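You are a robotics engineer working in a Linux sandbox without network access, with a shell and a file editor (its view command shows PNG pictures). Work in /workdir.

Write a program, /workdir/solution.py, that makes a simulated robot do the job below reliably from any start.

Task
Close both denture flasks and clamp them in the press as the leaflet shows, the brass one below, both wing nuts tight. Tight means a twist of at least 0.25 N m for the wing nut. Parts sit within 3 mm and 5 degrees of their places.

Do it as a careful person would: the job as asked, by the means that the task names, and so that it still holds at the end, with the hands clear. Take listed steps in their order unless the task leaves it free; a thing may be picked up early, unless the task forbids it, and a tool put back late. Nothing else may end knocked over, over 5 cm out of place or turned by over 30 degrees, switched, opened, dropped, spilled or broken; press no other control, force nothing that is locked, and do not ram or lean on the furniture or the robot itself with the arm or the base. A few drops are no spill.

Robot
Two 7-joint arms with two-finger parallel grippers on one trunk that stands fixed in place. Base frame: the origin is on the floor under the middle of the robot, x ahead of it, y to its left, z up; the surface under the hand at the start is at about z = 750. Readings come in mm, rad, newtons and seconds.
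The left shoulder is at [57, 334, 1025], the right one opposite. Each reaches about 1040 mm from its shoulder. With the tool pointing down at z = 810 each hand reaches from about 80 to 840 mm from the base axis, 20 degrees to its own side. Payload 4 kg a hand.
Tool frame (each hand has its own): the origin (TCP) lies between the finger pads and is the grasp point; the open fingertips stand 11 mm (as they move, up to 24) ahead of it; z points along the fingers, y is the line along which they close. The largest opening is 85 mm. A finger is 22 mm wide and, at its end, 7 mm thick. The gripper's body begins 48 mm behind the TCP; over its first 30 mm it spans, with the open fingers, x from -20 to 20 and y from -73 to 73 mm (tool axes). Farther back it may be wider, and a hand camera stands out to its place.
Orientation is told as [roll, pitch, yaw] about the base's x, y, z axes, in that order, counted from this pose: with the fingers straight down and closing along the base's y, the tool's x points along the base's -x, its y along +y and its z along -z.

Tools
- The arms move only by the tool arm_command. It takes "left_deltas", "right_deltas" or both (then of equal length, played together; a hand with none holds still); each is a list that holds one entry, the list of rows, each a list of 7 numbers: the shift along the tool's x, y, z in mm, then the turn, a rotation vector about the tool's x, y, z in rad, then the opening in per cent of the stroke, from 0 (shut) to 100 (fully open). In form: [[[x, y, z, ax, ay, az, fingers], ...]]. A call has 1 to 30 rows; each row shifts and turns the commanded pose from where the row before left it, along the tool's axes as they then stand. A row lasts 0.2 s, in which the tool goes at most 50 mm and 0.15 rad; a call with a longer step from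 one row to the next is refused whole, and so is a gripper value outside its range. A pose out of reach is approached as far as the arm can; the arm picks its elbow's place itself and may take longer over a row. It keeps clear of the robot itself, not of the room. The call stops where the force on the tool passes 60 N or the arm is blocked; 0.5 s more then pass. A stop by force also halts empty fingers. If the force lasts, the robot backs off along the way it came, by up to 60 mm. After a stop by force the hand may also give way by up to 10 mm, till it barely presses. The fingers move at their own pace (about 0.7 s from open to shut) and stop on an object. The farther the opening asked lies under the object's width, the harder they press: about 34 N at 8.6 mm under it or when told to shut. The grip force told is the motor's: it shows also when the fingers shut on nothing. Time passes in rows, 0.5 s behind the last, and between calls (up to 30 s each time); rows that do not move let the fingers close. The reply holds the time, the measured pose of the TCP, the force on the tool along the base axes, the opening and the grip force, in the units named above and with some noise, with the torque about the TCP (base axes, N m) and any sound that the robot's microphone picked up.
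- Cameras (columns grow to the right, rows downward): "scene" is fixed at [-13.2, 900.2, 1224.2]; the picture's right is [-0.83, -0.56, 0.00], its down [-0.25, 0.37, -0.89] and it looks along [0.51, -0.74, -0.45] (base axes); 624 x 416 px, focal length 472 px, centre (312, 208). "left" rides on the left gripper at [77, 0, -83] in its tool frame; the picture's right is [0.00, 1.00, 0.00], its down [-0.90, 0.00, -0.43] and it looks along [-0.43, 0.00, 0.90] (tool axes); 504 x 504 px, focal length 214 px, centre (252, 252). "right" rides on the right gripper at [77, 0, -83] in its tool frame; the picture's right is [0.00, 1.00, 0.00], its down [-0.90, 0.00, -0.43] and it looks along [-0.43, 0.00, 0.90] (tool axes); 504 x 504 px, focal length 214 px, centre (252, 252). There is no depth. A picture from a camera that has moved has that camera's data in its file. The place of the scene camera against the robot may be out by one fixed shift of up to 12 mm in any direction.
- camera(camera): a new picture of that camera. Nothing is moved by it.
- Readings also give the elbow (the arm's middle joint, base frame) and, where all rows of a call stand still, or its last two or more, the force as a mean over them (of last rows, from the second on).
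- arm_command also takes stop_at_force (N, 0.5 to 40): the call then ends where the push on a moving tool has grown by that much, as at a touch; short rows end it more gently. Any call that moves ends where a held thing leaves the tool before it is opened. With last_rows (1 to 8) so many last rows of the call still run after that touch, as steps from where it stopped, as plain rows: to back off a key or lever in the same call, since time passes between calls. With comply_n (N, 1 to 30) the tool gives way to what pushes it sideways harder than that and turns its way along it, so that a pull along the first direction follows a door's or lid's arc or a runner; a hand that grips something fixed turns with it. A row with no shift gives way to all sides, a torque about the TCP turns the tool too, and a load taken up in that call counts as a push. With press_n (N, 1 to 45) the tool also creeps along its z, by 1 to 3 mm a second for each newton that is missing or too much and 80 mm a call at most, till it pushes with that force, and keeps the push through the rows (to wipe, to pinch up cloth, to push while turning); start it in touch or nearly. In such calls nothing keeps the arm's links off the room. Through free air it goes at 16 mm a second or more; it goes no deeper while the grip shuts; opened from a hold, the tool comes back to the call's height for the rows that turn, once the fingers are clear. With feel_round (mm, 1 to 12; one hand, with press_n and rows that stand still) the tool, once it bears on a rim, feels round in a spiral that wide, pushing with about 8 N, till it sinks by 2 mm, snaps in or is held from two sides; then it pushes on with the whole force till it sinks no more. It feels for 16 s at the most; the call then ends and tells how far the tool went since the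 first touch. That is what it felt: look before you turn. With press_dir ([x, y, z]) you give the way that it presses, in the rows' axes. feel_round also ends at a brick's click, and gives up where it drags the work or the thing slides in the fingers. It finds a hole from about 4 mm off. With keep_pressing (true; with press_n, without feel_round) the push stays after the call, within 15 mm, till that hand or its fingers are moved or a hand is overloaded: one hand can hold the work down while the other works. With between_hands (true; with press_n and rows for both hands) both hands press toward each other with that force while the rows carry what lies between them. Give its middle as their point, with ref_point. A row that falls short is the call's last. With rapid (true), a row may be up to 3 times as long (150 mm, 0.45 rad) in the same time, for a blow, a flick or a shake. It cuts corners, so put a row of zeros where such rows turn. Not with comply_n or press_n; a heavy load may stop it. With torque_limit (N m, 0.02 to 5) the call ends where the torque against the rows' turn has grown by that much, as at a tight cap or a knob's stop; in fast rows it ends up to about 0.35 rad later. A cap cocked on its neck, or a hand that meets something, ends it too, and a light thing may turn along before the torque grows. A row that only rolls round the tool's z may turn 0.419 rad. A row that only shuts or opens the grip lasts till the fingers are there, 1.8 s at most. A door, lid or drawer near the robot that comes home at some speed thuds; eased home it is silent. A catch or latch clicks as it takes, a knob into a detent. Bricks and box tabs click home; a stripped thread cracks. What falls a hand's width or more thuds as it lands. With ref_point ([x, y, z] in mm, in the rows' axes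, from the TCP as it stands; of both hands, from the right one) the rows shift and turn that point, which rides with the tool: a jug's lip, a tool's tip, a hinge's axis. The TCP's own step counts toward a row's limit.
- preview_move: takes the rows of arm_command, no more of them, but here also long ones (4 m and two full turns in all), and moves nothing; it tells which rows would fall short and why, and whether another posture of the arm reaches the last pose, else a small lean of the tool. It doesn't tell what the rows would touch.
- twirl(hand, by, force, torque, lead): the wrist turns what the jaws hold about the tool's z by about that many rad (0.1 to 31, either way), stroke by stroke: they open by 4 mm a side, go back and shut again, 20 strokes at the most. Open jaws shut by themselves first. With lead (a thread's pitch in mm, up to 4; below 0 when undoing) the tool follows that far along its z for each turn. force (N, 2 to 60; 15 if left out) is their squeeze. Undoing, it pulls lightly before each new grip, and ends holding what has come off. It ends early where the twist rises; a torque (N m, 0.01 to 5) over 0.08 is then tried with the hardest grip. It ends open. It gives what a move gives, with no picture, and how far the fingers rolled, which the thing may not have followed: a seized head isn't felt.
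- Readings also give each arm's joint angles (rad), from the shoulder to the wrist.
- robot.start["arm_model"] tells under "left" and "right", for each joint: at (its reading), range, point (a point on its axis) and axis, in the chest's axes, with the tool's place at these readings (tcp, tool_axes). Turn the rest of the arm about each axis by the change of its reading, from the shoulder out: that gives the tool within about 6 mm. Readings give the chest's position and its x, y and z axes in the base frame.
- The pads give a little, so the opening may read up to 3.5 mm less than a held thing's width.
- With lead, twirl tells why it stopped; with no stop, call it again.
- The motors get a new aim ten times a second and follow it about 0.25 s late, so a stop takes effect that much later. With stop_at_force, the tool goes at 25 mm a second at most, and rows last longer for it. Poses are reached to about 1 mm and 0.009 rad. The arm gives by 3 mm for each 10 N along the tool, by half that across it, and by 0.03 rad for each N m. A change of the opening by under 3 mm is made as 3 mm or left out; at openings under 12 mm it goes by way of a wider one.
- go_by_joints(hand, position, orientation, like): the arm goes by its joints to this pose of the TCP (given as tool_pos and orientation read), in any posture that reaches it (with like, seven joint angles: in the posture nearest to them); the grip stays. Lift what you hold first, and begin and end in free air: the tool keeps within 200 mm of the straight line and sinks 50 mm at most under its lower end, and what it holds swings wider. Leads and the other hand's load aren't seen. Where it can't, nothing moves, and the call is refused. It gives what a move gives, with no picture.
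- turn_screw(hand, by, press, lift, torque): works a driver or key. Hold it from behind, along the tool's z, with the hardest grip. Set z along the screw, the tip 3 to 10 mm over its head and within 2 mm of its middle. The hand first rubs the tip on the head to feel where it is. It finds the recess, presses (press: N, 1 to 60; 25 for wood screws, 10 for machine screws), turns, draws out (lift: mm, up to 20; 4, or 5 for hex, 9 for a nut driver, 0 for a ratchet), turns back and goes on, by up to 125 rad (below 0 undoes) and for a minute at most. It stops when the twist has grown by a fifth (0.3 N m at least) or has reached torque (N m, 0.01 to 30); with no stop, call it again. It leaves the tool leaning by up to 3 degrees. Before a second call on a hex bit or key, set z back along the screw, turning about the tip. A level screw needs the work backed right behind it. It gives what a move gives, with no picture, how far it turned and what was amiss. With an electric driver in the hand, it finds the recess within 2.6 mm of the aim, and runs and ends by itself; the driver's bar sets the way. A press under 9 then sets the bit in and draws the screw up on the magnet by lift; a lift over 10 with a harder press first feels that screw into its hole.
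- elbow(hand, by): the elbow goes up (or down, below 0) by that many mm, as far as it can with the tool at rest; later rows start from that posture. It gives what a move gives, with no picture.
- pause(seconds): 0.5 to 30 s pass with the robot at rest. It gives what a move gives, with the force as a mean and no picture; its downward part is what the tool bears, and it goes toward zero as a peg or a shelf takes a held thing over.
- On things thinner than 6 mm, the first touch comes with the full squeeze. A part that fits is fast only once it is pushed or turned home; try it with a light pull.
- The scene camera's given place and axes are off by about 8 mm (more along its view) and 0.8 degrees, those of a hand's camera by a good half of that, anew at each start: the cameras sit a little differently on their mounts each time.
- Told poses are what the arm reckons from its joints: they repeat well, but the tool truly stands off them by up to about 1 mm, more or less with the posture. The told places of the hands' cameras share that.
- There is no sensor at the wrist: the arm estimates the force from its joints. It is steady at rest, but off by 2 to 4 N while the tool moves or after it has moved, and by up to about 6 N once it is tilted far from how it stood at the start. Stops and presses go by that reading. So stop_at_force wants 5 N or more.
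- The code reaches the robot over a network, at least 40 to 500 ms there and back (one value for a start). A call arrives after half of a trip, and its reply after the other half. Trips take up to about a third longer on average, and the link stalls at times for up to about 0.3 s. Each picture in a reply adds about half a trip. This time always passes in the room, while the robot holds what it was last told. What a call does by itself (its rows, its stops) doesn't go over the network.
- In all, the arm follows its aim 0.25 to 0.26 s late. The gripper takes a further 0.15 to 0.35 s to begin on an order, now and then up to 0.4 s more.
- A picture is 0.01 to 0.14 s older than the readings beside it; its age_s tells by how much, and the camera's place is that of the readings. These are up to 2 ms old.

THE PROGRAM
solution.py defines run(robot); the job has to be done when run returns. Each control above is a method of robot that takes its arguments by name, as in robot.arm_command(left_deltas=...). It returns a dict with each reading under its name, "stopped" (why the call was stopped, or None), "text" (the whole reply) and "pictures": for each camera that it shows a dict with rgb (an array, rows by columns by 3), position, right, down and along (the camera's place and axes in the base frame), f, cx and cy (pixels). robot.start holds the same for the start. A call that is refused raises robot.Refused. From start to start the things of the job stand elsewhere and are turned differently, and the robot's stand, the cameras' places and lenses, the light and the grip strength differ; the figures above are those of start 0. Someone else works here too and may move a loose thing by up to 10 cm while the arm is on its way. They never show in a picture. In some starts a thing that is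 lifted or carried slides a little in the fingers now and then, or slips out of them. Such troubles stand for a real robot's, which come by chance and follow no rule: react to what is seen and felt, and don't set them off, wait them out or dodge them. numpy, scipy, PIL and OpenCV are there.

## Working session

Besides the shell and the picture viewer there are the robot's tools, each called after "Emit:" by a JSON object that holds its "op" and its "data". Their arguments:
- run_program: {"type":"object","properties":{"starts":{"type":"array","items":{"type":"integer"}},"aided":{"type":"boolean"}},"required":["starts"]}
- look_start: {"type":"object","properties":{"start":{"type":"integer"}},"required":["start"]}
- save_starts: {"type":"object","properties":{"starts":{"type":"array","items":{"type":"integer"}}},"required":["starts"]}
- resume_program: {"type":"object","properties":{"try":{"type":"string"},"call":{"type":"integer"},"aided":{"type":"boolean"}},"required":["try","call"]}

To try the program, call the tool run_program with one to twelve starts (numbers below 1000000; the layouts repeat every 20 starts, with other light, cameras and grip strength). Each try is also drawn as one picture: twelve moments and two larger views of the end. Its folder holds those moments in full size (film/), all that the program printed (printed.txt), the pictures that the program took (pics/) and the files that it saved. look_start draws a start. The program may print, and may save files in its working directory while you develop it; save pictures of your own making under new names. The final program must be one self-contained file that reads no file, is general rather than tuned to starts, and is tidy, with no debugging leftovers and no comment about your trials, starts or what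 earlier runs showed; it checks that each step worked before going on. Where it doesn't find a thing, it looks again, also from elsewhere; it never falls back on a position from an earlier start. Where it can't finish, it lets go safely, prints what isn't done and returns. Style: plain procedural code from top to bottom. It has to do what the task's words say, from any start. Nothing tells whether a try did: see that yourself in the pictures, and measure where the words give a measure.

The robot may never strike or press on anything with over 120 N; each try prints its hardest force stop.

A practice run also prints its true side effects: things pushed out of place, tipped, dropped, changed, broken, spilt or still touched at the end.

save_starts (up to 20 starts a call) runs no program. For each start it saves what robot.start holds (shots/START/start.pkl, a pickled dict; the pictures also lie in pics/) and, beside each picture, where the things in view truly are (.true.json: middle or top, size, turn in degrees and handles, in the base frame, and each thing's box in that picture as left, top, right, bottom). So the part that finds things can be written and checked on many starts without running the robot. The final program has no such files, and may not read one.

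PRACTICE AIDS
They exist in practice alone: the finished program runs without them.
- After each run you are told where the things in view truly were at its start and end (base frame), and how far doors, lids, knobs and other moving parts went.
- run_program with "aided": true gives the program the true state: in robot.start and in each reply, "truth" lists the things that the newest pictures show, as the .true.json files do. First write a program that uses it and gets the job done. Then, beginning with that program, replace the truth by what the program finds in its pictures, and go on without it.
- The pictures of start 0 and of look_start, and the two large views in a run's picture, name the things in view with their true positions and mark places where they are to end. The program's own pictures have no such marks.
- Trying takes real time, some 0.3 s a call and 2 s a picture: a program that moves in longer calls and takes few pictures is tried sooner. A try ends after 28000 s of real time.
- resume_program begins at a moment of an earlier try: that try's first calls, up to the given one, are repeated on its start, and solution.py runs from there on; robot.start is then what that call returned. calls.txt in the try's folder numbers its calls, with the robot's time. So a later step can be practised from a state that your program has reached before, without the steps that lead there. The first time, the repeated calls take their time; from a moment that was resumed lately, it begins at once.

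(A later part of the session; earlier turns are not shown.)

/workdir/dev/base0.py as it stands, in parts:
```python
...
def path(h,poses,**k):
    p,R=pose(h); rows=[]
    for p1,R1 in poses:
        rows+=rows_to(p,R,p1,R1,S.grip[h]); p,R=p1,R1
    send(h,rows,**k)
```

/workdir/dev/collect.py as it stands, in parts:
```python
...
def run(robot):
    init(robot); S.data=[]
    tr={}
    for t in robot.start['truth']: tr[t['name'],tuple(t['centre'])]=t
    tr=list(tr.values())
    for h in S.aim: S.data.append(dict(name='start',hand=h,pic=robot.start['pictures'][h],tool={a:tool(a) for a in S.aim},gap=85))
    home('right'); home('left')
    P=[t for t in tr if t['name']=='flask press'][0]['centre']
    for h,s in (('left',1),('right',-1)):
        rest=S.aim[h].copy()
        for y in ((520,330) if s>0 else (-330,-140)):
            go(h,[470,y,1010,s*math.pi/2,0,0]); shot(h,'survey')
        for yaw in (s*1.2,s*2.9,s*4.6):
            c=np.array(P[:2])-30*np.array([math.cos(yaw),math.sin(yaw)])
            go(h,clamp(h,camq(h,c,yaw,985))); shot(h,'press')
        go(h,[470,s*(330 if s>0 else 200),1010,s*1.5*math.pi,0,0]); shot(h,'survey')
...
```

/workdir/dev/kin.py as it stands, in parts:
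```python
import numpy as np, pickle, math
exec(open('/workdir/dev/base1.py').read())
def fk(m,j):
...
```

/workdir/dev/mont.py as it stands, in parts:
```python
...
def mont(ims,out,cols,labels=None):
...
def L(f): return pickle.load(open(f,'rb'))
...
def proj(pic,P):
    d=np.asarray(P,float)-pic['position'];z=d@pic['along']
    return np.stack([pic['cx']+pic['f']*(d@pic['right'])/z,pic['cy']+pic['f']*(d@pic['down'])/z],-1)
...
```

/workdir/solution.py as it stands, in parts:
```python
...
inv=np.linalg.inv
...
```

View /workdir/view/a.png

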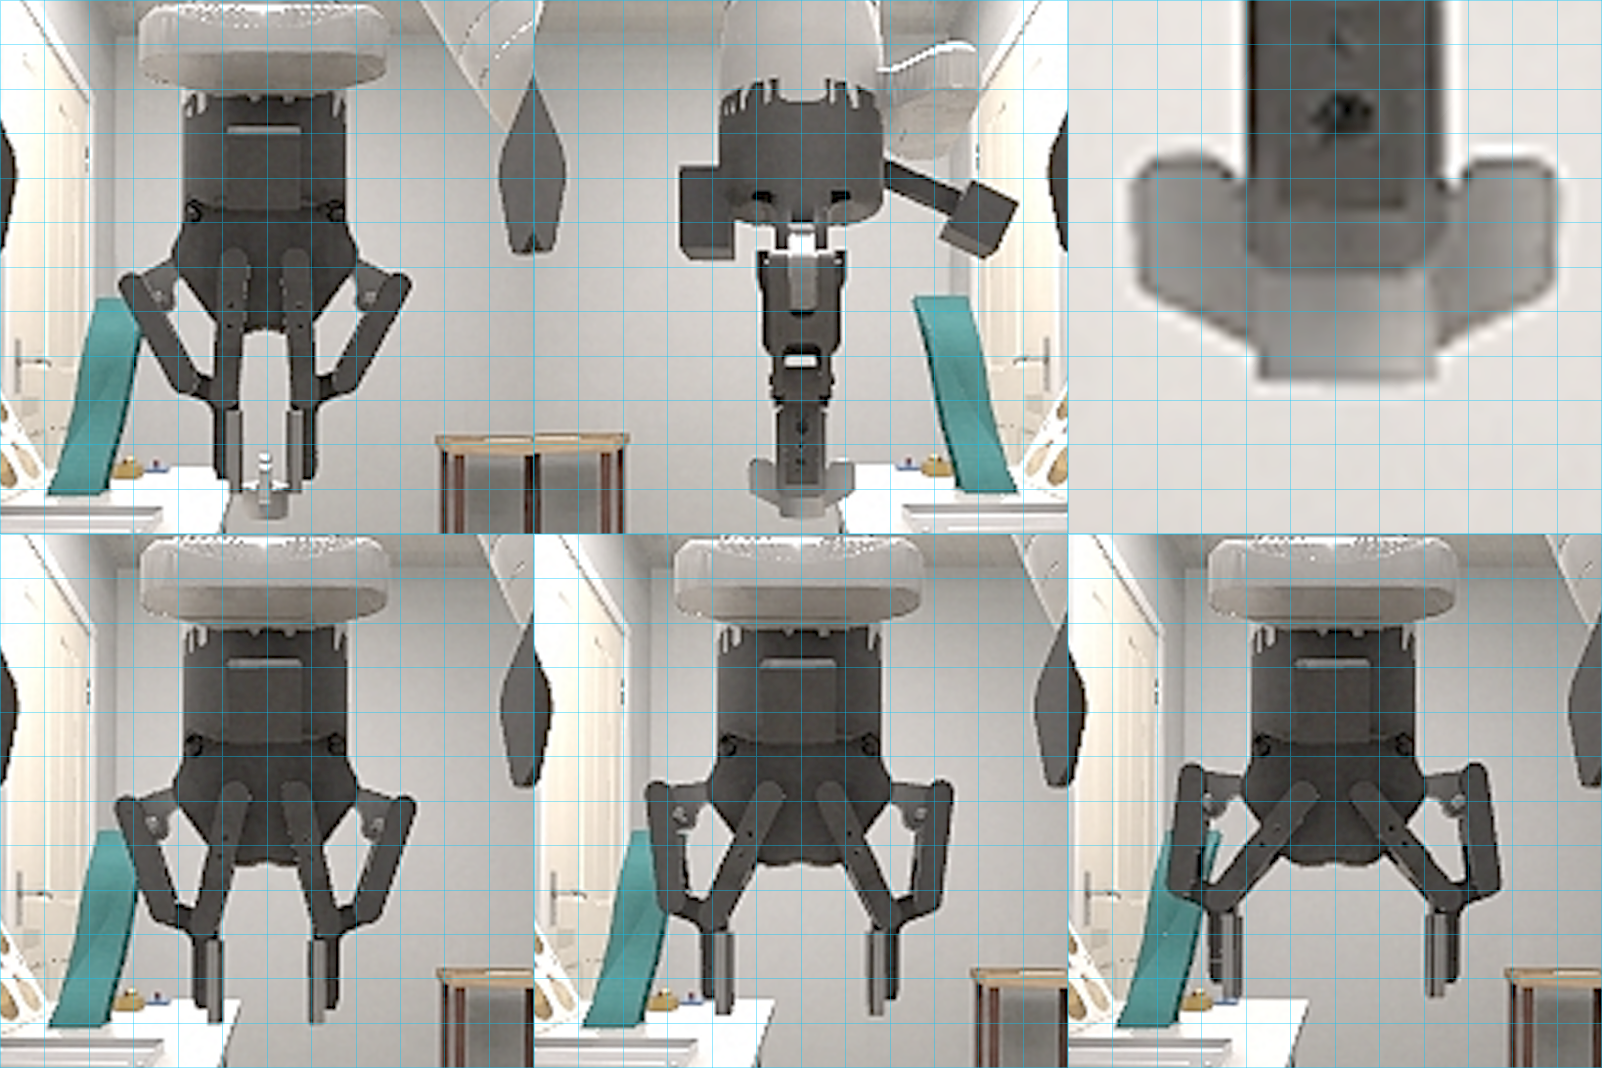

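```bash
cd /workdir; mkdir -p src
cat > src/1_geometry.py <<'EOF'
"""Close both denture flasks and clamp them in the press.

The leaflet's order: brass bottom, ring and lid, alloy bottom, ring and lid, the bar, two springs,
two wing nuts. Things are found by fitting their outlines to the hand cameras' pictures.
Lengths are in mm, angles in rad. A frame is a 4 x 4 matrix in the base frame.
"""
import math

import cv2
import numpy as np
from numpy.linalg import inv, norm
from scipy.spatial.transform import Rotation

PI = math.pi
TABLE = 750.0
POST_OFFSET, POST_HEIGHT, BASE_HEIGHT = 66.0, 186.0, 16.0
HEIGHT = {"bottom": 24.0, "ring": 28.0, "lid": 10.0, "bar": 12.0, "spring": 22.0, "nut": 26.0}


# ---------------------------------------------------------------- frames

def shift(x=0.0, y=0.0, z=0.0):
    frame = np.eye(4)
    frame[:3, 3] = x, y, z
    return frame


def turn(x=0.0, y=0.0, z=0.0):
    frame = np.eye(4)
    frame[:3, :3] = cv2.Rodrigues(np.array([x, y, z], float))[0]
    return frame


def about(point, motion):
    """The motion, made about this point instead of the origin."""
    return shift(*point) @ motion @ shift(*-np.asarray(point, float))


def apply(frame, points):
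    return np.asarray(points, float) @ frame[:3, :3].T + frame[:3, 3]


def rotation_vector(frame):
    return Rotation.from_matrix(frame[:3, :3]).as_rotvec()


def yaw_of(frame):
    return math.atan2(frame[1, 0], frame[0, 0])


def tilt_of(frame):
    return math.acos(np.clip(frame[2, 2], -1, 1))


def unit(angle):
    return np.stack([np.cos(angle), np.sin(angle)], -1)


# ---------------------------------------------------------------- shapes
# A shape is a set of convex prisms. It has their faces (to tell what is hidden or would be
# touched), points along their edges (to match with pictures) and its upright cylinders.

FACES = 26
SIDEWAYS = turn(x=PI / 2)
EDGEWAYS = SIDEWAYS @ turn(y=PI / 2)


def prism(corners, low, high, frame=np.eye(4), sharp=True, edges=True):
    return dict(corners=np.array(corners, float), low=low, high=high, frame=frame,
                sharp=sharp, edges=edges, solid=True)


def block(x0, x1, y0, y1, low, high):
    return prism([(x0, y0), (x1, y0), (x1, y1), (x0, y1)], low, high)


def plate(half_x, half_y, radius, high):
    corners = [np.sign(unit(quarter + PI / 4)) * (half_x - radius, half_y - radius) + radius * unit(quarter + a)
               for quarter in np.arange(4) * PI / 2 for a in np.linspace(0, PI / 2, 6)]
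    return prism(corners, 0, high, sharp=False)


def cylinder(radius, low, high, x=0.0, y=0.0):
    part = prism((x, y) + radius * unit(np.arange(24) * PI / 12), low, high, sharp=False)
    return dict(part, circle=(x, y, radius))


def rim(radius, z, x=0.0, y=0.0):
    """A circle that shows as an edge but bounds no prism: the mouth of a bore."""
    return dict(cylinder(radius, z, z, x, y), solid=False)


def along_line(start, end, spacing):
    count = max(1, round(norm(end - start) / spacing))
    points = start + np.outer((np.arange(count) + 0.5) / count, end - start)
    return points, np.tile((end - start) / norm(end - start), (count, 1))


def prism_faces(part):
    corners = part["corners"]
    sides = np.roll(corners, -1, 0) - corners
    out = np.c_[sides[:, 1], -sides[:, 0]] / norm(sides, axis=1)[:, None]
    out *= np.sign(((corners - corners.mean(0)) * out).sum(1))[:, None]
    faces = np.r_[np.c_[out, np.zeros(len(out)), -(out * corners).sum(1)],
                  [[0, 0, -1, part["low"]], [0, 0, 1, -part["high"]]]]
    return (faces @ inv(part["frame"]))[np.arange(FACES) % len(faces)]


def prism_edges(part, spacing):
    """Points on the prism's edges, the edges' directions, and points just outside its sides."""
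    if "circle" in part:
        x, y, radius = part["circle"]
        angles = np.linspace(0, 2 * PI, max(12, round(2 * PI * radius / spacing)), endpoint=False)
        flat, heading = (x, y) + radius * unit(angles), unit(angles + PI / 2)
    else:
        lines = [along_line(a, b, spacing) for a, b in zip(part["corners"], np.roll(part["corners"], -1, 0))]
        flat, heading = (np.concatenate(column) for column in zip(*lines))
    levels = sorted({part["low"], part["high"]})
    points = [np.c_[flat, np.full(len(flat), z)] for z in levels]
    headings = [np.c_[heading, np.zeros(len(flat))] for _ in levels]
    for corner in part["corners"] if part["sharp"] else []:
        point, direction = along_line(np.r_[corner, part["low"]], np.r_[corner, part["high"]], spacing)
        points.append(point)
        headings.append(direction)
    points, headings = np.concatenate(points), np.concatenate(headings)
    away = points - np.r_[part["corners"].mean(0), 0]
    away[:, 2] = 0
    away -= headings * (away * headings).sum(1)[:, None]
    outside = points + 0.8 * away / norm(away, axis=1)[:, None]
    outside[:, 2] = np.clip(outside[:, 2], part["low"] + 0.3, part["high"] - 0.3)
    return apply(part["frame"], points), headings @ part["frame"][:3, :3].T, apply(part["frame"], outside)


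def distance_to(faces, points):
    """How far each point lies outside the prisms; below 0 inside."""
    return (faces[..., :3] @ points.T + faces[..., 3:]).max(1).min(0)


def make_shape(parts, spacing, probes=((0, 0, 0),)):
    faces = np.array([prism_faces(part) for part in parts if part["solid"]])
    points, headings = [], []
    for part in parts:
        if part["edges"]:
            point, heading, outside = prism_edges(part, spacing)
            free = (distance_to(faces, outside) > 0) | (not part["solid"])
            points.append(point[free])
            headings.append(heading[free])
    points = np.concatenate(points)
    middle = (points.min(0) + points.max(0)) / 2
    rounds = [(*part["circle"], part["low"], part["high"])
              for part in parts if "circle" in part and part["high"] - part["low"] > 12]
    return dict(faces=faces, points=points, headings=np.concatenate(headings), rounds=rounds, spacing=spacing,
                middle=middle, radius=norm(points - middle, axis=1).max(), probes=np.array(probes, float))


def flask_shape(kind):
    high = HEIGHT[kind]
    parts = [block(-9, 9, side * 42, side * 62, 0, high) for side in (-1, 1)]
    if kind == "ring":
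        parts += [dict(cylinder(44, 0, high), solid=False), rim(39, high)]
        parts += [prism([44 * unit(a), 44 * unit(a + PI / 8), 40 * unit(a + PI / 8), 40 * unit(a)], 0, high,
                        edges=False) for a in np.arange(16) * PI / 8]
    else:
        parts.append(cylinder(44, 0, high))
    if kind == "bottom":
        parts.append(rim(39, high))
        parts.append(prism([(-27, 23), (-22, -10), (-10, -25), (10, -25), (22, -10), (27, 23)], high, 39, edges=False))
    probes = [(x, y, high) for x in (-5, 5) for y in (-58, -47, 47, 58)]
    probes += [(*(41.5 * unit(a)), high) for a in np.arange(16) * PI / 8]
    return make_shape(parts, 2.5, probes)


def hand_tip(gap):
    """How far the fingertips stand ahead of the TCP at this opening."""
    return math.sqrt(57.15 ** 2 - (gap / 2 - 5.7) ** 2) - 32.73


def hand_shape(gap):
    inner, tip = gap / 2, hand_tip(gap)
    knuckle_y, knuckle_z = np.interp(gap, (20, 85), (66, 73)), np.interp(gap, (20, 85), (-68, -88))
    parts = [block(-20, 20, -40, 40, -100, -48), cylinder(39, -140, -80), cylinder(45, -330, -140),
             block(-56, -30, -16, 16, -124, -80), block(36, 82, -46, 46, -182, -138),
             prism([(36, -128), (36, -116), (68, -102), (72, -114)], -10, 10, SIDEWAYS),
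             prism([(64, -91), (88, -80), (99, -103), (75, -115)], -16, 16, SIDEWAYS)]
    for side in (-1, 1):
        linkage = [(inner, tip - 39), (inner + 13, tip - 39), (inner + 33, tip - 46), (knuckle_y, knuckle_z),
                   (knuckle_y - 5, knuckle_z - 9), (7, -85), (7, -72)]
        parts += [block(-11, 11, side * inner, side * (inner + 7), tip - 38, tip),
                  block(-8, 8, side * inner, side * (inner + 13), tip - 44, tip - 6),
                  prism(np.array(linkage) * (side, 1), -19, 19, EDGEWAYS)]
    return make_shape(parts, 5)


WING = np.array([(8, 3), (10.5, 3.3), (23.5, 10.5), (24.4, 22.5), (22, 25.6), (16, 26), (8, 14.5)])
GUM = np.array([(x * side, y, 28) for x, y in ((0, -22), (9, -20), (16, -12), (20, -2), (22, 8), (24, 18))
                for side in (-1, 1)])
PAGE = shift(z=3) @ turn(x=1.08)
SHAPES = {
    "bottom": flask_shape("bottom"),
    "ring": flask_shape("ring"),
    "lid": flask_shape("lid"),
    "bar": make_shape([block(-80, 80, -20, 20, 0, 12), rim(7, 12, -POST_OFFSET), rim(7, 12, POST_OFFSET)], 2.5,
                      [(x, y, 12) for x in np.linspace(-75, 75, 7) for y in (-14, 14)]),
    "spring": make_shape([cylinder(10.5, 0, 22), rim(5.8, 22), rim(5.8, 0)], 1.5,
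                         [(*(7 * unit(a)), z) for a in np.arange(4) * PI / 2 for z in (6, 16)]),
    "nut": make_shape([cylinder(10.5, 0, 14), rim(5, 14), rim(5, 0)]
                      + [prism(WING * (side, 1), -2.5, 2.5, SIDEWAYS, sharp=False) for side in (-1, 1)], 1.5,
                      [(x, 0, 18) for x in (-20, -15, 15, 20)] + [(0, y, 14) for y in (-8, 8)]),
    "press": make_shape([plate(82, 64, 18, BASE_HEIGHT)]
                        + [cylinder(5, BASE_HEIGHT, POST_HEIGHT, side * POST_OFFSET) for side in (-1, 1)], 3,
                        [(x, y, BASE_HEIGHT) for x in (-72, -55, 55, 72) for y in (-50, -25, 25, 50)]),
    "board": make_shape([plate(140, 160, 14, 8)], 8,
                        [(x, y, 8) for x in np.linspace(-125, 125, 5) for y in np.linspace(-145, 145, 5)]),
    "leaflet": make_shape([prism([(-210, 0), (210, 0), (210, 297), (-210, 297)], -2, 0, PAGE, sharp=False)], 8,
                          apply(PAGE, [(x, y, 0) for x in np.linspace(-190, 190, 7) for y in (15, 80, 160, 240)])),
}
EOF
cat > src/2_vision.py <<'EOF'


# ---------------------------------------------------------------- pictures

MOUNT = {"left": np.eye(4), "right": np.eye(4)}    # each camera's true frame within its given frame
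CAMERA_PRISM = 6                                    # the camera's own housing in hand_shape


def make_view(hand, picture, tool, gap):
    """A picture with its camera, its colour gradients and a map of what the hand leaves free."""
    given = np.eye(4)
    given[:3] = np.array([picture[key] for key in ("right", "down", "along", "position")], float).T
    rgb = np.asarray(picture["rgb"], np.float32)
    smooth = cv2.GaussianBlur(np.sqrt(rgb + 4), (0, 0), 0.7)
    view = dict(hand=hand, given=given, tool=tool, rgb=rgb, f=picture["f"],
                centre=np.array([picture["cx"], picture["cy"]]) - 0.5,
                gx=cv2.Sobel(smooth, -1, 1, 0, scale=1 / 8), gy=cv2.Sobel(smooth, -1, 0, 1, scale=1 / 8),
                fingers=np.delete(hand_shape(gap)["faces"], CAMERA_PRISM, 0) @ inv(tool), fields={})
    view["free"] = np.ones(rgb.shape[:2], np.float32)
    lower = np.arange(len(rgb))[:, None] > 0.52 * len(rgb)
    view["free"][cv2.dilate(((rgb.max(2) < 62) & lower).astype(np.uint8), np.ones((7, 7))) > 0] = 0
    strength = np.sqrt((view["gx"] ** 2 + view["gy"] ** 2).sum(2))
    view["noise"] = 2.5 * float(np.median(strength[view["free"] > 0])) + 0.04
    return view


def camera_of(view):
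    return view["given"] @ MOUNT[view["hand"]]


def project(view, points, headings):
    """Pixels of these points, the edges' normals in the picture, and the points' depths."""
    camera = camera_of(view).astype(points.dtype)
    local, direction = (points - camera[:3, 3]) @ camera[:3, :3], headings @ camera[:3, :3]
    depth = np.maximum(local[..., 2:], 1)
    ray = local[..., :2] / depth
    run = direction[..., :2] - ray * direction[..., 2:]
    normals = run[..., ::-1] * np.float32([1, -1]) / (norm(run, axis=-1, keepdims=True) + 1e-6)
    return view["centre"].astype(points.dtype) + view["f"] * ray, normals, depth


def sample(image, pixels):
    """The image at these pixels (a table of them), 0 outside it."""
    return cv2.remap(image, pixels.astype(np.float32), None, cv2.INTER_LINEAR)


def hidden(faces, points, eye, margin):
    """Which points lie behind these prisms, grown by the margin, as seen from the eye."""
    start = faces[..., :3] @ points.T + faces[..., 3:] - margin
    change = faces[..., :3] @ (eye - points).T
    crossing = -start / np.where(np.abs(change) < 1e-9, 1e-9, change)
    enter = np.where(change <= -1e-9, crossing, 0).max(1).clip(0)
    leave = np.where(change > -1e-9, crossing, 1).min(1).clip(None, 1)
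    return (enter < leave).any(0)


def visible_edges(view, shape, frame, others):
    """The shape's edge points and directions (in its own frame) that this view shows."""
    eye = camera_of(view)[:3, 3]
    own_eye = apply(inv(frame), eye)
    points, headings = [shape["points"]], [shape["headings"]]
    for x, y, radius, low, high in shape["rounds"]:
        dx, dy = own_eye[:2] - (x, y)
        if math.hypot(dx, dy) > 1.5 * radius:
            for side in (-1, 1):
                spot = (x, y) + radius * unit(math.atan2(dy, dx) + side * math.acos(radius / math.hypot(dx, dy)))
                point, heading = along_line(np.r_[spot, low], np.r_[spot, high], shape["spacing"])
                points.append(point)
                headings.append(heading)
    points, headings = np.concatenate(points), np.concatenate(headings)
    world = apply(frame, points)
    pixels, _, depth = project(view, world, headings)
    keep = (pixels > 4).all(1) & (pixels < np.array(view["free"].shape[::-1]) - 5).all(1) & (depth[:, 0] > 25)
    points, headings, world = points[keep], headings[keep], world[keep]
    keep = ~hidden(shape["faces"], points, own_eye, -0.6) & ~hidden(view["fingers"], world, eye, 0.8)
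    middle = apply(frame, shape["middle"])
    for other in others:
        solid = SHAPES[other["kind"]]
        centre = apply(other["frame"], solid["middle"])
        nearest = np.clip((centre - middle) @ (eye - middle) / norm(eye - middle) ** 2, 0, 1)
        if norm(middle + nearest * (eye - middle) - centre) < solid["radius"] + shape["radius"]:
            keep &= ~hidden(solid["faces"] @ inv(other["frame"]), world, eye, -0.4)
    return points[keep], headings[keep]


def edge_offsets(view, pixels, normals, width):
    """For each point: how far along its normal the picture has an edge, and how clearly (0 to 1)."""
    steps = np.arange(-math.ceil(2 * width + 2), math.ceil(2 * width + 2) + 0.1, 0.5)
    line = pixels[:, None] + steps[:, None] * normals[:, None]
    gx, gy = sample(view["gx"], line), sample(view["gy"], line)
    nx, ny = normals[:, 0, None, None], normals[:, 1, None, None]
    across, sideways = ((gx * nx + gy * ny) ** 2).sum(2), ((gx * ny - gy * nx) ** 2).sum(2)
    size = np.sqrt(across)
    before, here, after = size[:, :-2], size[:, 1:-1], size[:, 2:]
    place = steps[1:-1] + 0.25 * (after - before) / np.maximum(2 * here - before - after, 1e-6)
    clarity = (across - 3 * sideways).clip(0)[:, 1:-1] / (across[:, 1:-1] + view["noise"] ** 2)
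    clarity *= (here >= before) & (here > after)
    nearness = np.exp(-0.5 * (place.clip(-99, 99) / width) ** 2)
    weight = clarity * nearness * np.sqrt(here)
    return (weight * place).sum(1) / (weight.sum(1) + 1e-9), (clarity * nearness).max(1)


def fit(kind, frame, views, others=(), widths=(5, 3, 2, 1.2), slack=(20, 20, 8, 0.2, 0.2, 0.3), calibrate=False):
    """Move the frame till the shape's edges lie on those in the views; with calibrate, the camera too.

    slack tells how far the frame may be off: along, then about, the base's axes.
    Returns the frame, the share of its visible edges that the views bear out, and their length.
    """
    shape, count = SHAPES[kind], 12 if calibrate else 6
    stiffness = np.diag(1 / np.r_[slack, 5, 5, 5, 0.01, 0.01, 0.01][:count] ** 2)
    moved = np.zeros(count)
    for stage, width in enumerate(widths):
        if stage % 2 == 0:
            edges = [visible_edges(view, shape, frame, others) for view in views]
        for _ in range(4):
            matrix, vector, clear = stiffness.copy(), -stiffness @ moved, [np.zeros(0)]
            middle = apply(frame, shape["middle"])
            for view, (points, headings) in zip(views, edges):
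                if len(points) == 0:
                    continue
                camera, world = camera_of(view), apply(frame, points)
                pixels, normals, depth = project(view, world, headings @ frame[:3, :3].T)
                offsets, clarity = edge_offsets(view, pixels, normals, width)
                slope = np.c_[view["f"] * normals, -(normals * (pixels - view["centre"])).sum(1)] / depth
                rows = np.c_[slope @ camera[:3, :3].T, np.cross(world - middle, slope @ camera[:3, :3].T),
                             -slope, -np.cross(apply(inv(camera), world), slope)][:, :count]
                weighted = rows.T * clarity / width ** 2
                matrix += weighted @ rows
                vector += weighted @ offsets
                clear.append(clarity)
            step = np.linalg.solve(matrix, vector)
            moved += step
            frame = shift(*step[:3]) @ about(middle, turn(*step[3:6])) @ frame
            if calibrate:
                MOUNT[views[0]["hand"]] = MOUNT[views[0]["hand"]] @ shift(*step[6:9]) @ turn(*step[9:])
    clear = np.concatenate(clear)
    return frame, clear.sum() / (len(clear) + 10), len(clear) * shape["spacing"]
EOF
cat > dev/vt.py <<'EOF'
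import sys,glob,pickle,time
for f in sorted(glob.glob('/workdir/src/[12]*.py')): exec(compile(open(f).read(),f,'exec'))
sys.path.insert(0,'/workdir/dev')
from mont import mont,L
np.set_printoptions(precision=2,suppress=True,linewidth=200)
def load(s):
    d=L(f'/workdir/data/{s}.pkl')
    for h in MOUNT: MOUNT[h]=np.eye(4)
    V=[dict(make_view(x['hand'],x['pic'],x['tool'][x['hand']],x['gap']),name=x['name']) for x in d['shots']]
    return d['truth'],V
def kind_of(t): return t['name'].split()[-1]
def tframe(t):
    k=kind_of(t); F=shift(*t['centre'])@turn(z=math.radians(t['yaw']))
    if k=='leaflet': return F@shift(0,-96,-133)
    if t['tilt']>45: F=F@turn(x=math.radians(t['tilt']))
    return F@shift(z=-t['size'][2]/2)
def draw(view,things,box=None,s=2,others=()):
    im=cv2.resize(view['rgb'].astype(np.uint8),None,fx=s,fy=s,interpolation=cv2.INTER_CUBIC); allp=[]
    for k,F in things:
        p,h=visible_edges(view,SHAPES[k],F,others)
        if not len(p): continue
        px,n,_=project(view,apply(F,p),h@F[:3,:3].T); o,c=edge_offsets(view,px,n,1.2)
        allp.append(px)
        for q,cc in zip(px,c): cv2.circle(im,tuple(int(v) for v in ((q+.5)*s-.5)*16),16 if s>2 else 10,(0,255,0) if cc>.4 else (255,0,0),-1,cv2.LINE_AA,4)
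    if box and allp:
        allp=np.concatenate(allp); c=((allp.min(0)+allp.max(0))/2*s).astype(int); c=np.clip(c,box//2,504*s-box//2)
        im=im[c[1]-box//2:c[1]+box//2,c[0]-box//2:c[0]+box//2]
    elif box: im=im[:box,:box]
    return im
def desc(F): return f'{F[:3,3].round(1)} yaw {math.degrees(yaw_of(F)):.1f} tilt {math.degrees(tilt_of(F)):.1f}'
def calib(T,V,verbose=False):
    t=[t for t in T if t['name']=='flask press'][0]; out={}
    for h in MOUNT:
        vs=[v for v in V if v['hand']==h and v['name'] in('press','survey')]
        t0=time.time()
        F,sc,n=fit('press',tframe(t),vs,widths=(8,5,3,2,1.2,1),slack=(20,20,.3,1e-4,1e-4,.3),calibrate=True); out[h]=F
        if verbose: print(h,desc(F),t['centre'],t['yaw'],round(sc,2),n,MOUNT[h][:3,3],rotation_vector(MOUNT[h])*1000,round(time.time()-t0,1))
    return out
EOF
cat > dev/t1.py <<'EOF'
exec(open('/workdir/dev/vt.py').read())
ims=[]
for s in (0,1,14,18):
    T,V=load(s); P=calib(T,V,True)
    for v in V:
        if v['name']=='press': print('   cam in tool',v['hand'],(inv(v['tool'])@camera_of(v))[:3,3],'given',(inv(v['tool'])@v['given'])[:3,3],v['f'],round(v['noise'],2))
    if s==0: ims+=[draw(v,[('press',P[v['hand']])],600) for v in V if v['name']=='press']
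mont(ims,'view/a.png',3)
EOF
python3 dev/t1.py
```

```text
left [454.3 115.2 750. ] yaw -90.1 tilt 0.0 [455.0, 115.0, 843.0] -90.0 0.64 6063 [ 0.69 -2.33 -5.67] [-3.63  0.24  9.08] 0.2
right [455.  115.8 750. ] yaw -89.9 tilt 0.0 [455.0, 115.0, 843.0] -90.0 0.75 5526 [ 1.85 -2.06 -4.12] [-1.35 -3.08 -2.09] 0.2
   cam in tool left [ 81.19   1.43 -88.47] given [ 76.65   0.74 -84.35] 213.8 0.33
   cam in tool left [ 80.72   0.73 -88.27] given [ 76.18   0.03 -84.15] 213.8 0.31
   cam in tool left [ 81.57   0.25 -88.15] given [ 77.03  -0.45 -84.03] 213.8 0.34
   cam in tool right [ 80.18   1.31 -86.85] given [ 76.56  -0.55 -84.01] 213.8 0.25
   cam in tool right [ 79.5    1.92 -86.89] given [ 75.87   0.06 -84.05] 213.8 0.22
   cam in tool right [ 80.7    2.37 -87.05] given [ 77.07   0.51 -84.22] 213.8 0.25
left [515.2  95.3 750. ] yaw -84.5 tilt 0.0 [516.0, 96.0, 843.0] -85.0 0.71 5883 [-0.24 -1.71  0.59] [-7.03 -0.88 -2.35] 0.2
right [515.4  95.3 750. ] yaw -84.5 tilt 0.0 [516.0, 96.0, 843.0] -85.0 0.75 5892 [ 1.85 -0.18 -6.1 ] [-3.34 -4.28 -3.64] 0.2
   cam in tool left [ 77.87   0.22 -82.83] given [ 76.58   0.46 -84.1 ] 213.8 0.29
   cam in tool left [ 77.47  -0.11 -82.68] given [ 76.18   0.13 -83.95] 213.8 0.3
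   cam in tool left [ 78.58  -0.95 -82.97] given [ 77.29  -0.71 -84.24] 213.8 0.3
   cam in tool right [ 79.54   1.18 -89.43] given [ 76.75  -0.65 -84.  ] 213.8 0.24
   cam in tool right [ 79.19   2.23 -89.29] given [ 76.4    0.39 -83.85] 213.8 0.24
   cam in tool right [ 79.59   2.26 -89.4 ] given [ 76.81   0.4  -83.97] 213.8 0.24
left [583.4  53.4 750. ] yaw -89.9 tilt 0.0 [583.0, 55.0, 843.0] -90.0 0.67 5490 [-0.33 -0.77 -0.66] [-7.26  0.55 -1.43] 0.2
right [583.8  54.9 750. ] yaw -89.8 tilt 0.0 [583.0, 55.0, 843.0] -90.0 0.74 6303 [-0.52 -4.37 10.82] [-1.86 -6.48  3.96] 0.2
   cam in tool left [ 78.53  -0.77 -84.32] given [ 77.55  -0.45 -84.06] 213.8 0.3
   cam in tool left [ 78.37   0.44 -84.66] given [ 77.39   0.77 -84.4 ] 213.8 0.29
   cam in tool left [ 77.01   0.03 -84.69] given [ 76.03   0.36 -84.42] 213.8 0.3
   cam in tool right [ 75.82  -0.28 -72.21] given [ 76.53   0.24 -83.85] 213.8 0.23
   cam in tool right [ 76.47  -0.36 -72.6 ] given [ 77.18   0.14 -84.25] 213.8 0.21
   cam in tool right [ 77.49  -1.14 -71.6 ] given [ 78.19  -0.61 -83.25] 213.8 0.24
left [476.9  52.6 750. ] yaw -114.4 tilt 0.0 [477.0, 52.0, 843.0] -114.0 0.7 5685 [ 2.57 -2.44 -2.46] [-2.3  -4.41  5.85] 0.2
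right [477.2  52.3 750. ] yaw -114.4 tilt 0.0 [477.0, 52.0, 843.0] -114.0 0.73 6195 [ 3.46 -1.08 -4.95] [-0.03 -1.05  1.35] 0.2
   cam in tool left [ 80.46   3.02 -84.92] given [ 77.19   0.46 -83.75] 213.8 0.22
   cam in tool left [ 80.     2.86 -84.72] given [ 76.74   0.29 -83.55] 213.8 0.24
   cam in tool left [ 79.9    1.84 -85.07] given [ 76.64  -0.72 -83.9 ] 213.8 0.23
   cam in tool right [ 79.6    3.06 -88.02] given [ 76.51  -0.39 -84.  ] 213.8 0.23
   cam in tool right [ 79.89   3.81 -87.44] given [ 76.79   0.35 -83.45] 213.8 0.24
   cam in tool right [ 80.34   3.85 -87.57] given [ 77.23   0.39 -83.57] 213.8 0.23
```

View /workdir/view/a.png

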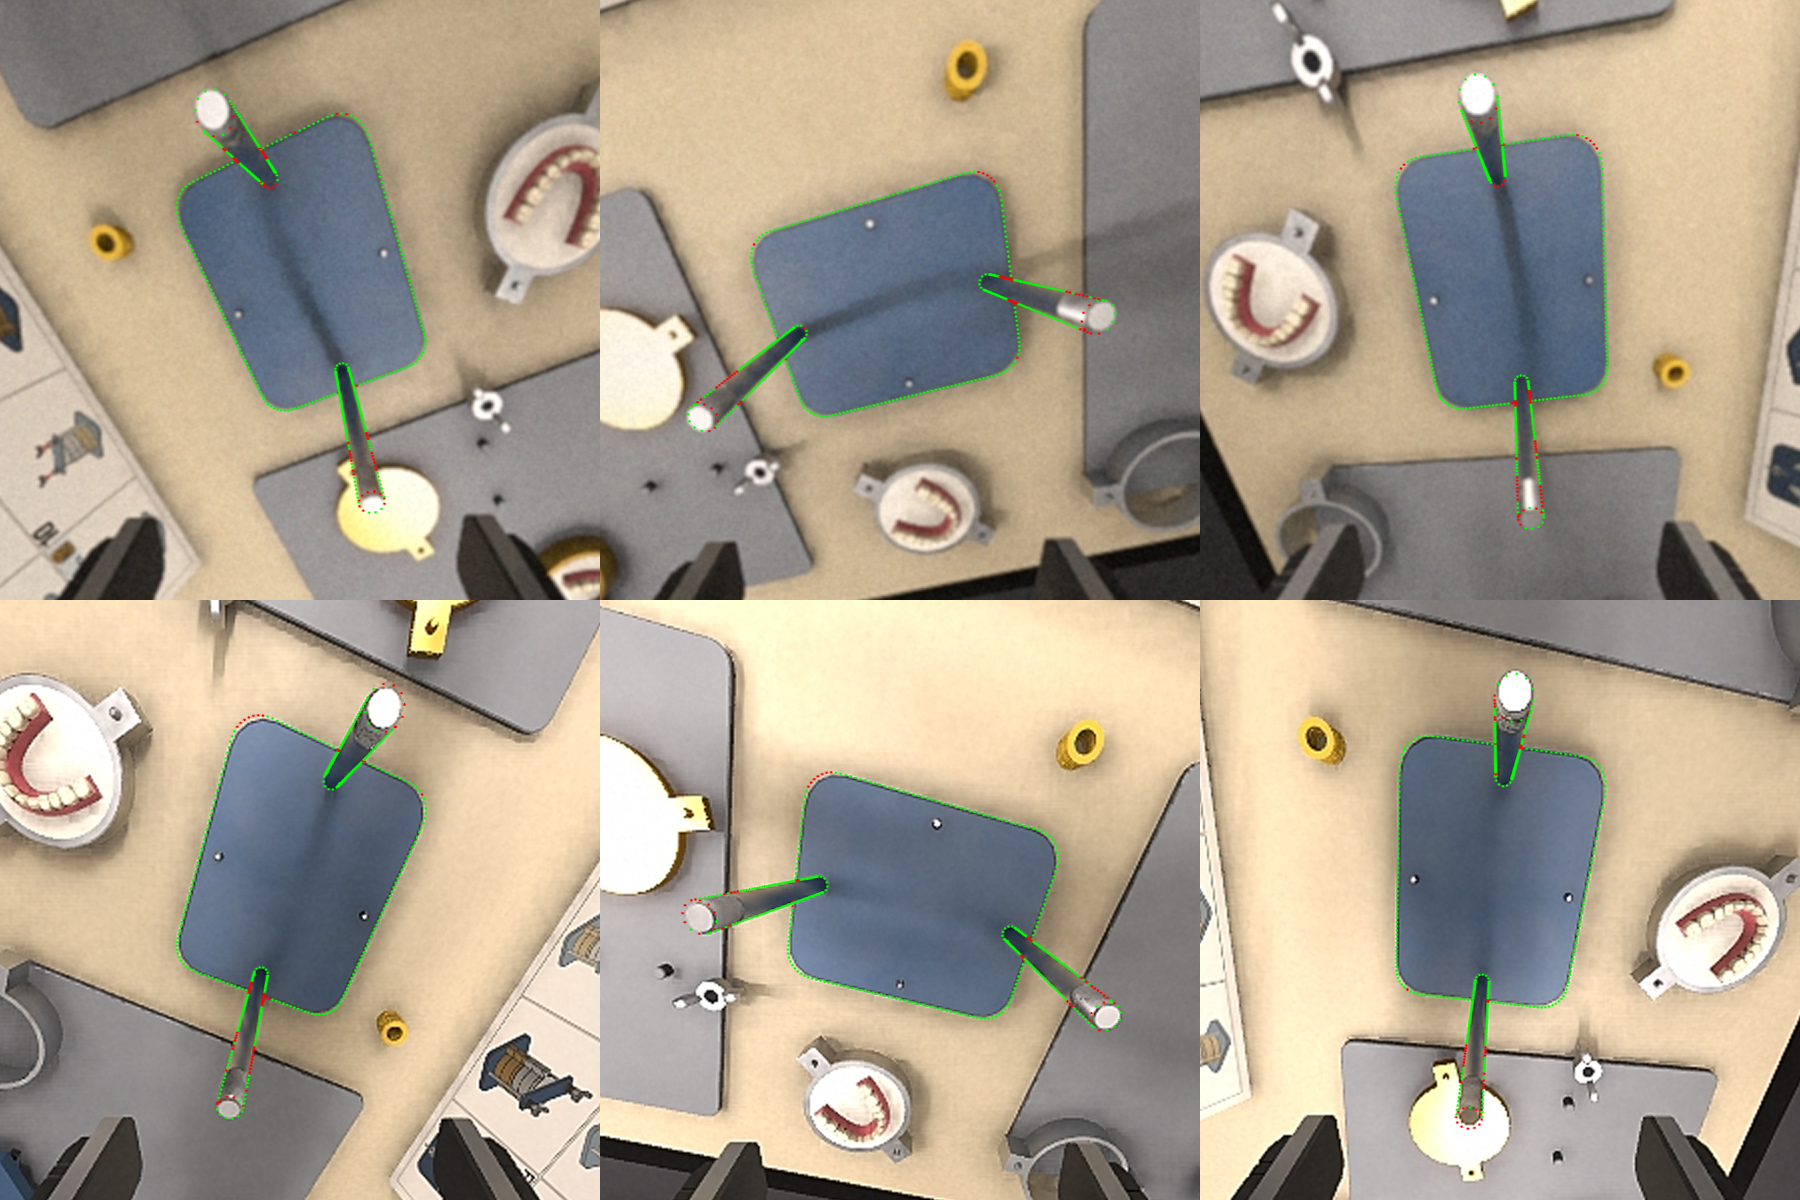

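```bash
cd /workdir; ls; wc -l src/*.py dev/*.py
```

```text
data
dev
pics
runs
shots
solution.py
src
start0
tru.py
view
  216 src/1_geometry.py
  137 src/2_vision.py
   66 dev/base0.py
  104 dev/base1.py
  146 dev/collect.py
   44 dev/kin.py
   29 dev/mont.py
    8 dev/t1.py
   38 dev/vt.py
  788 total
```

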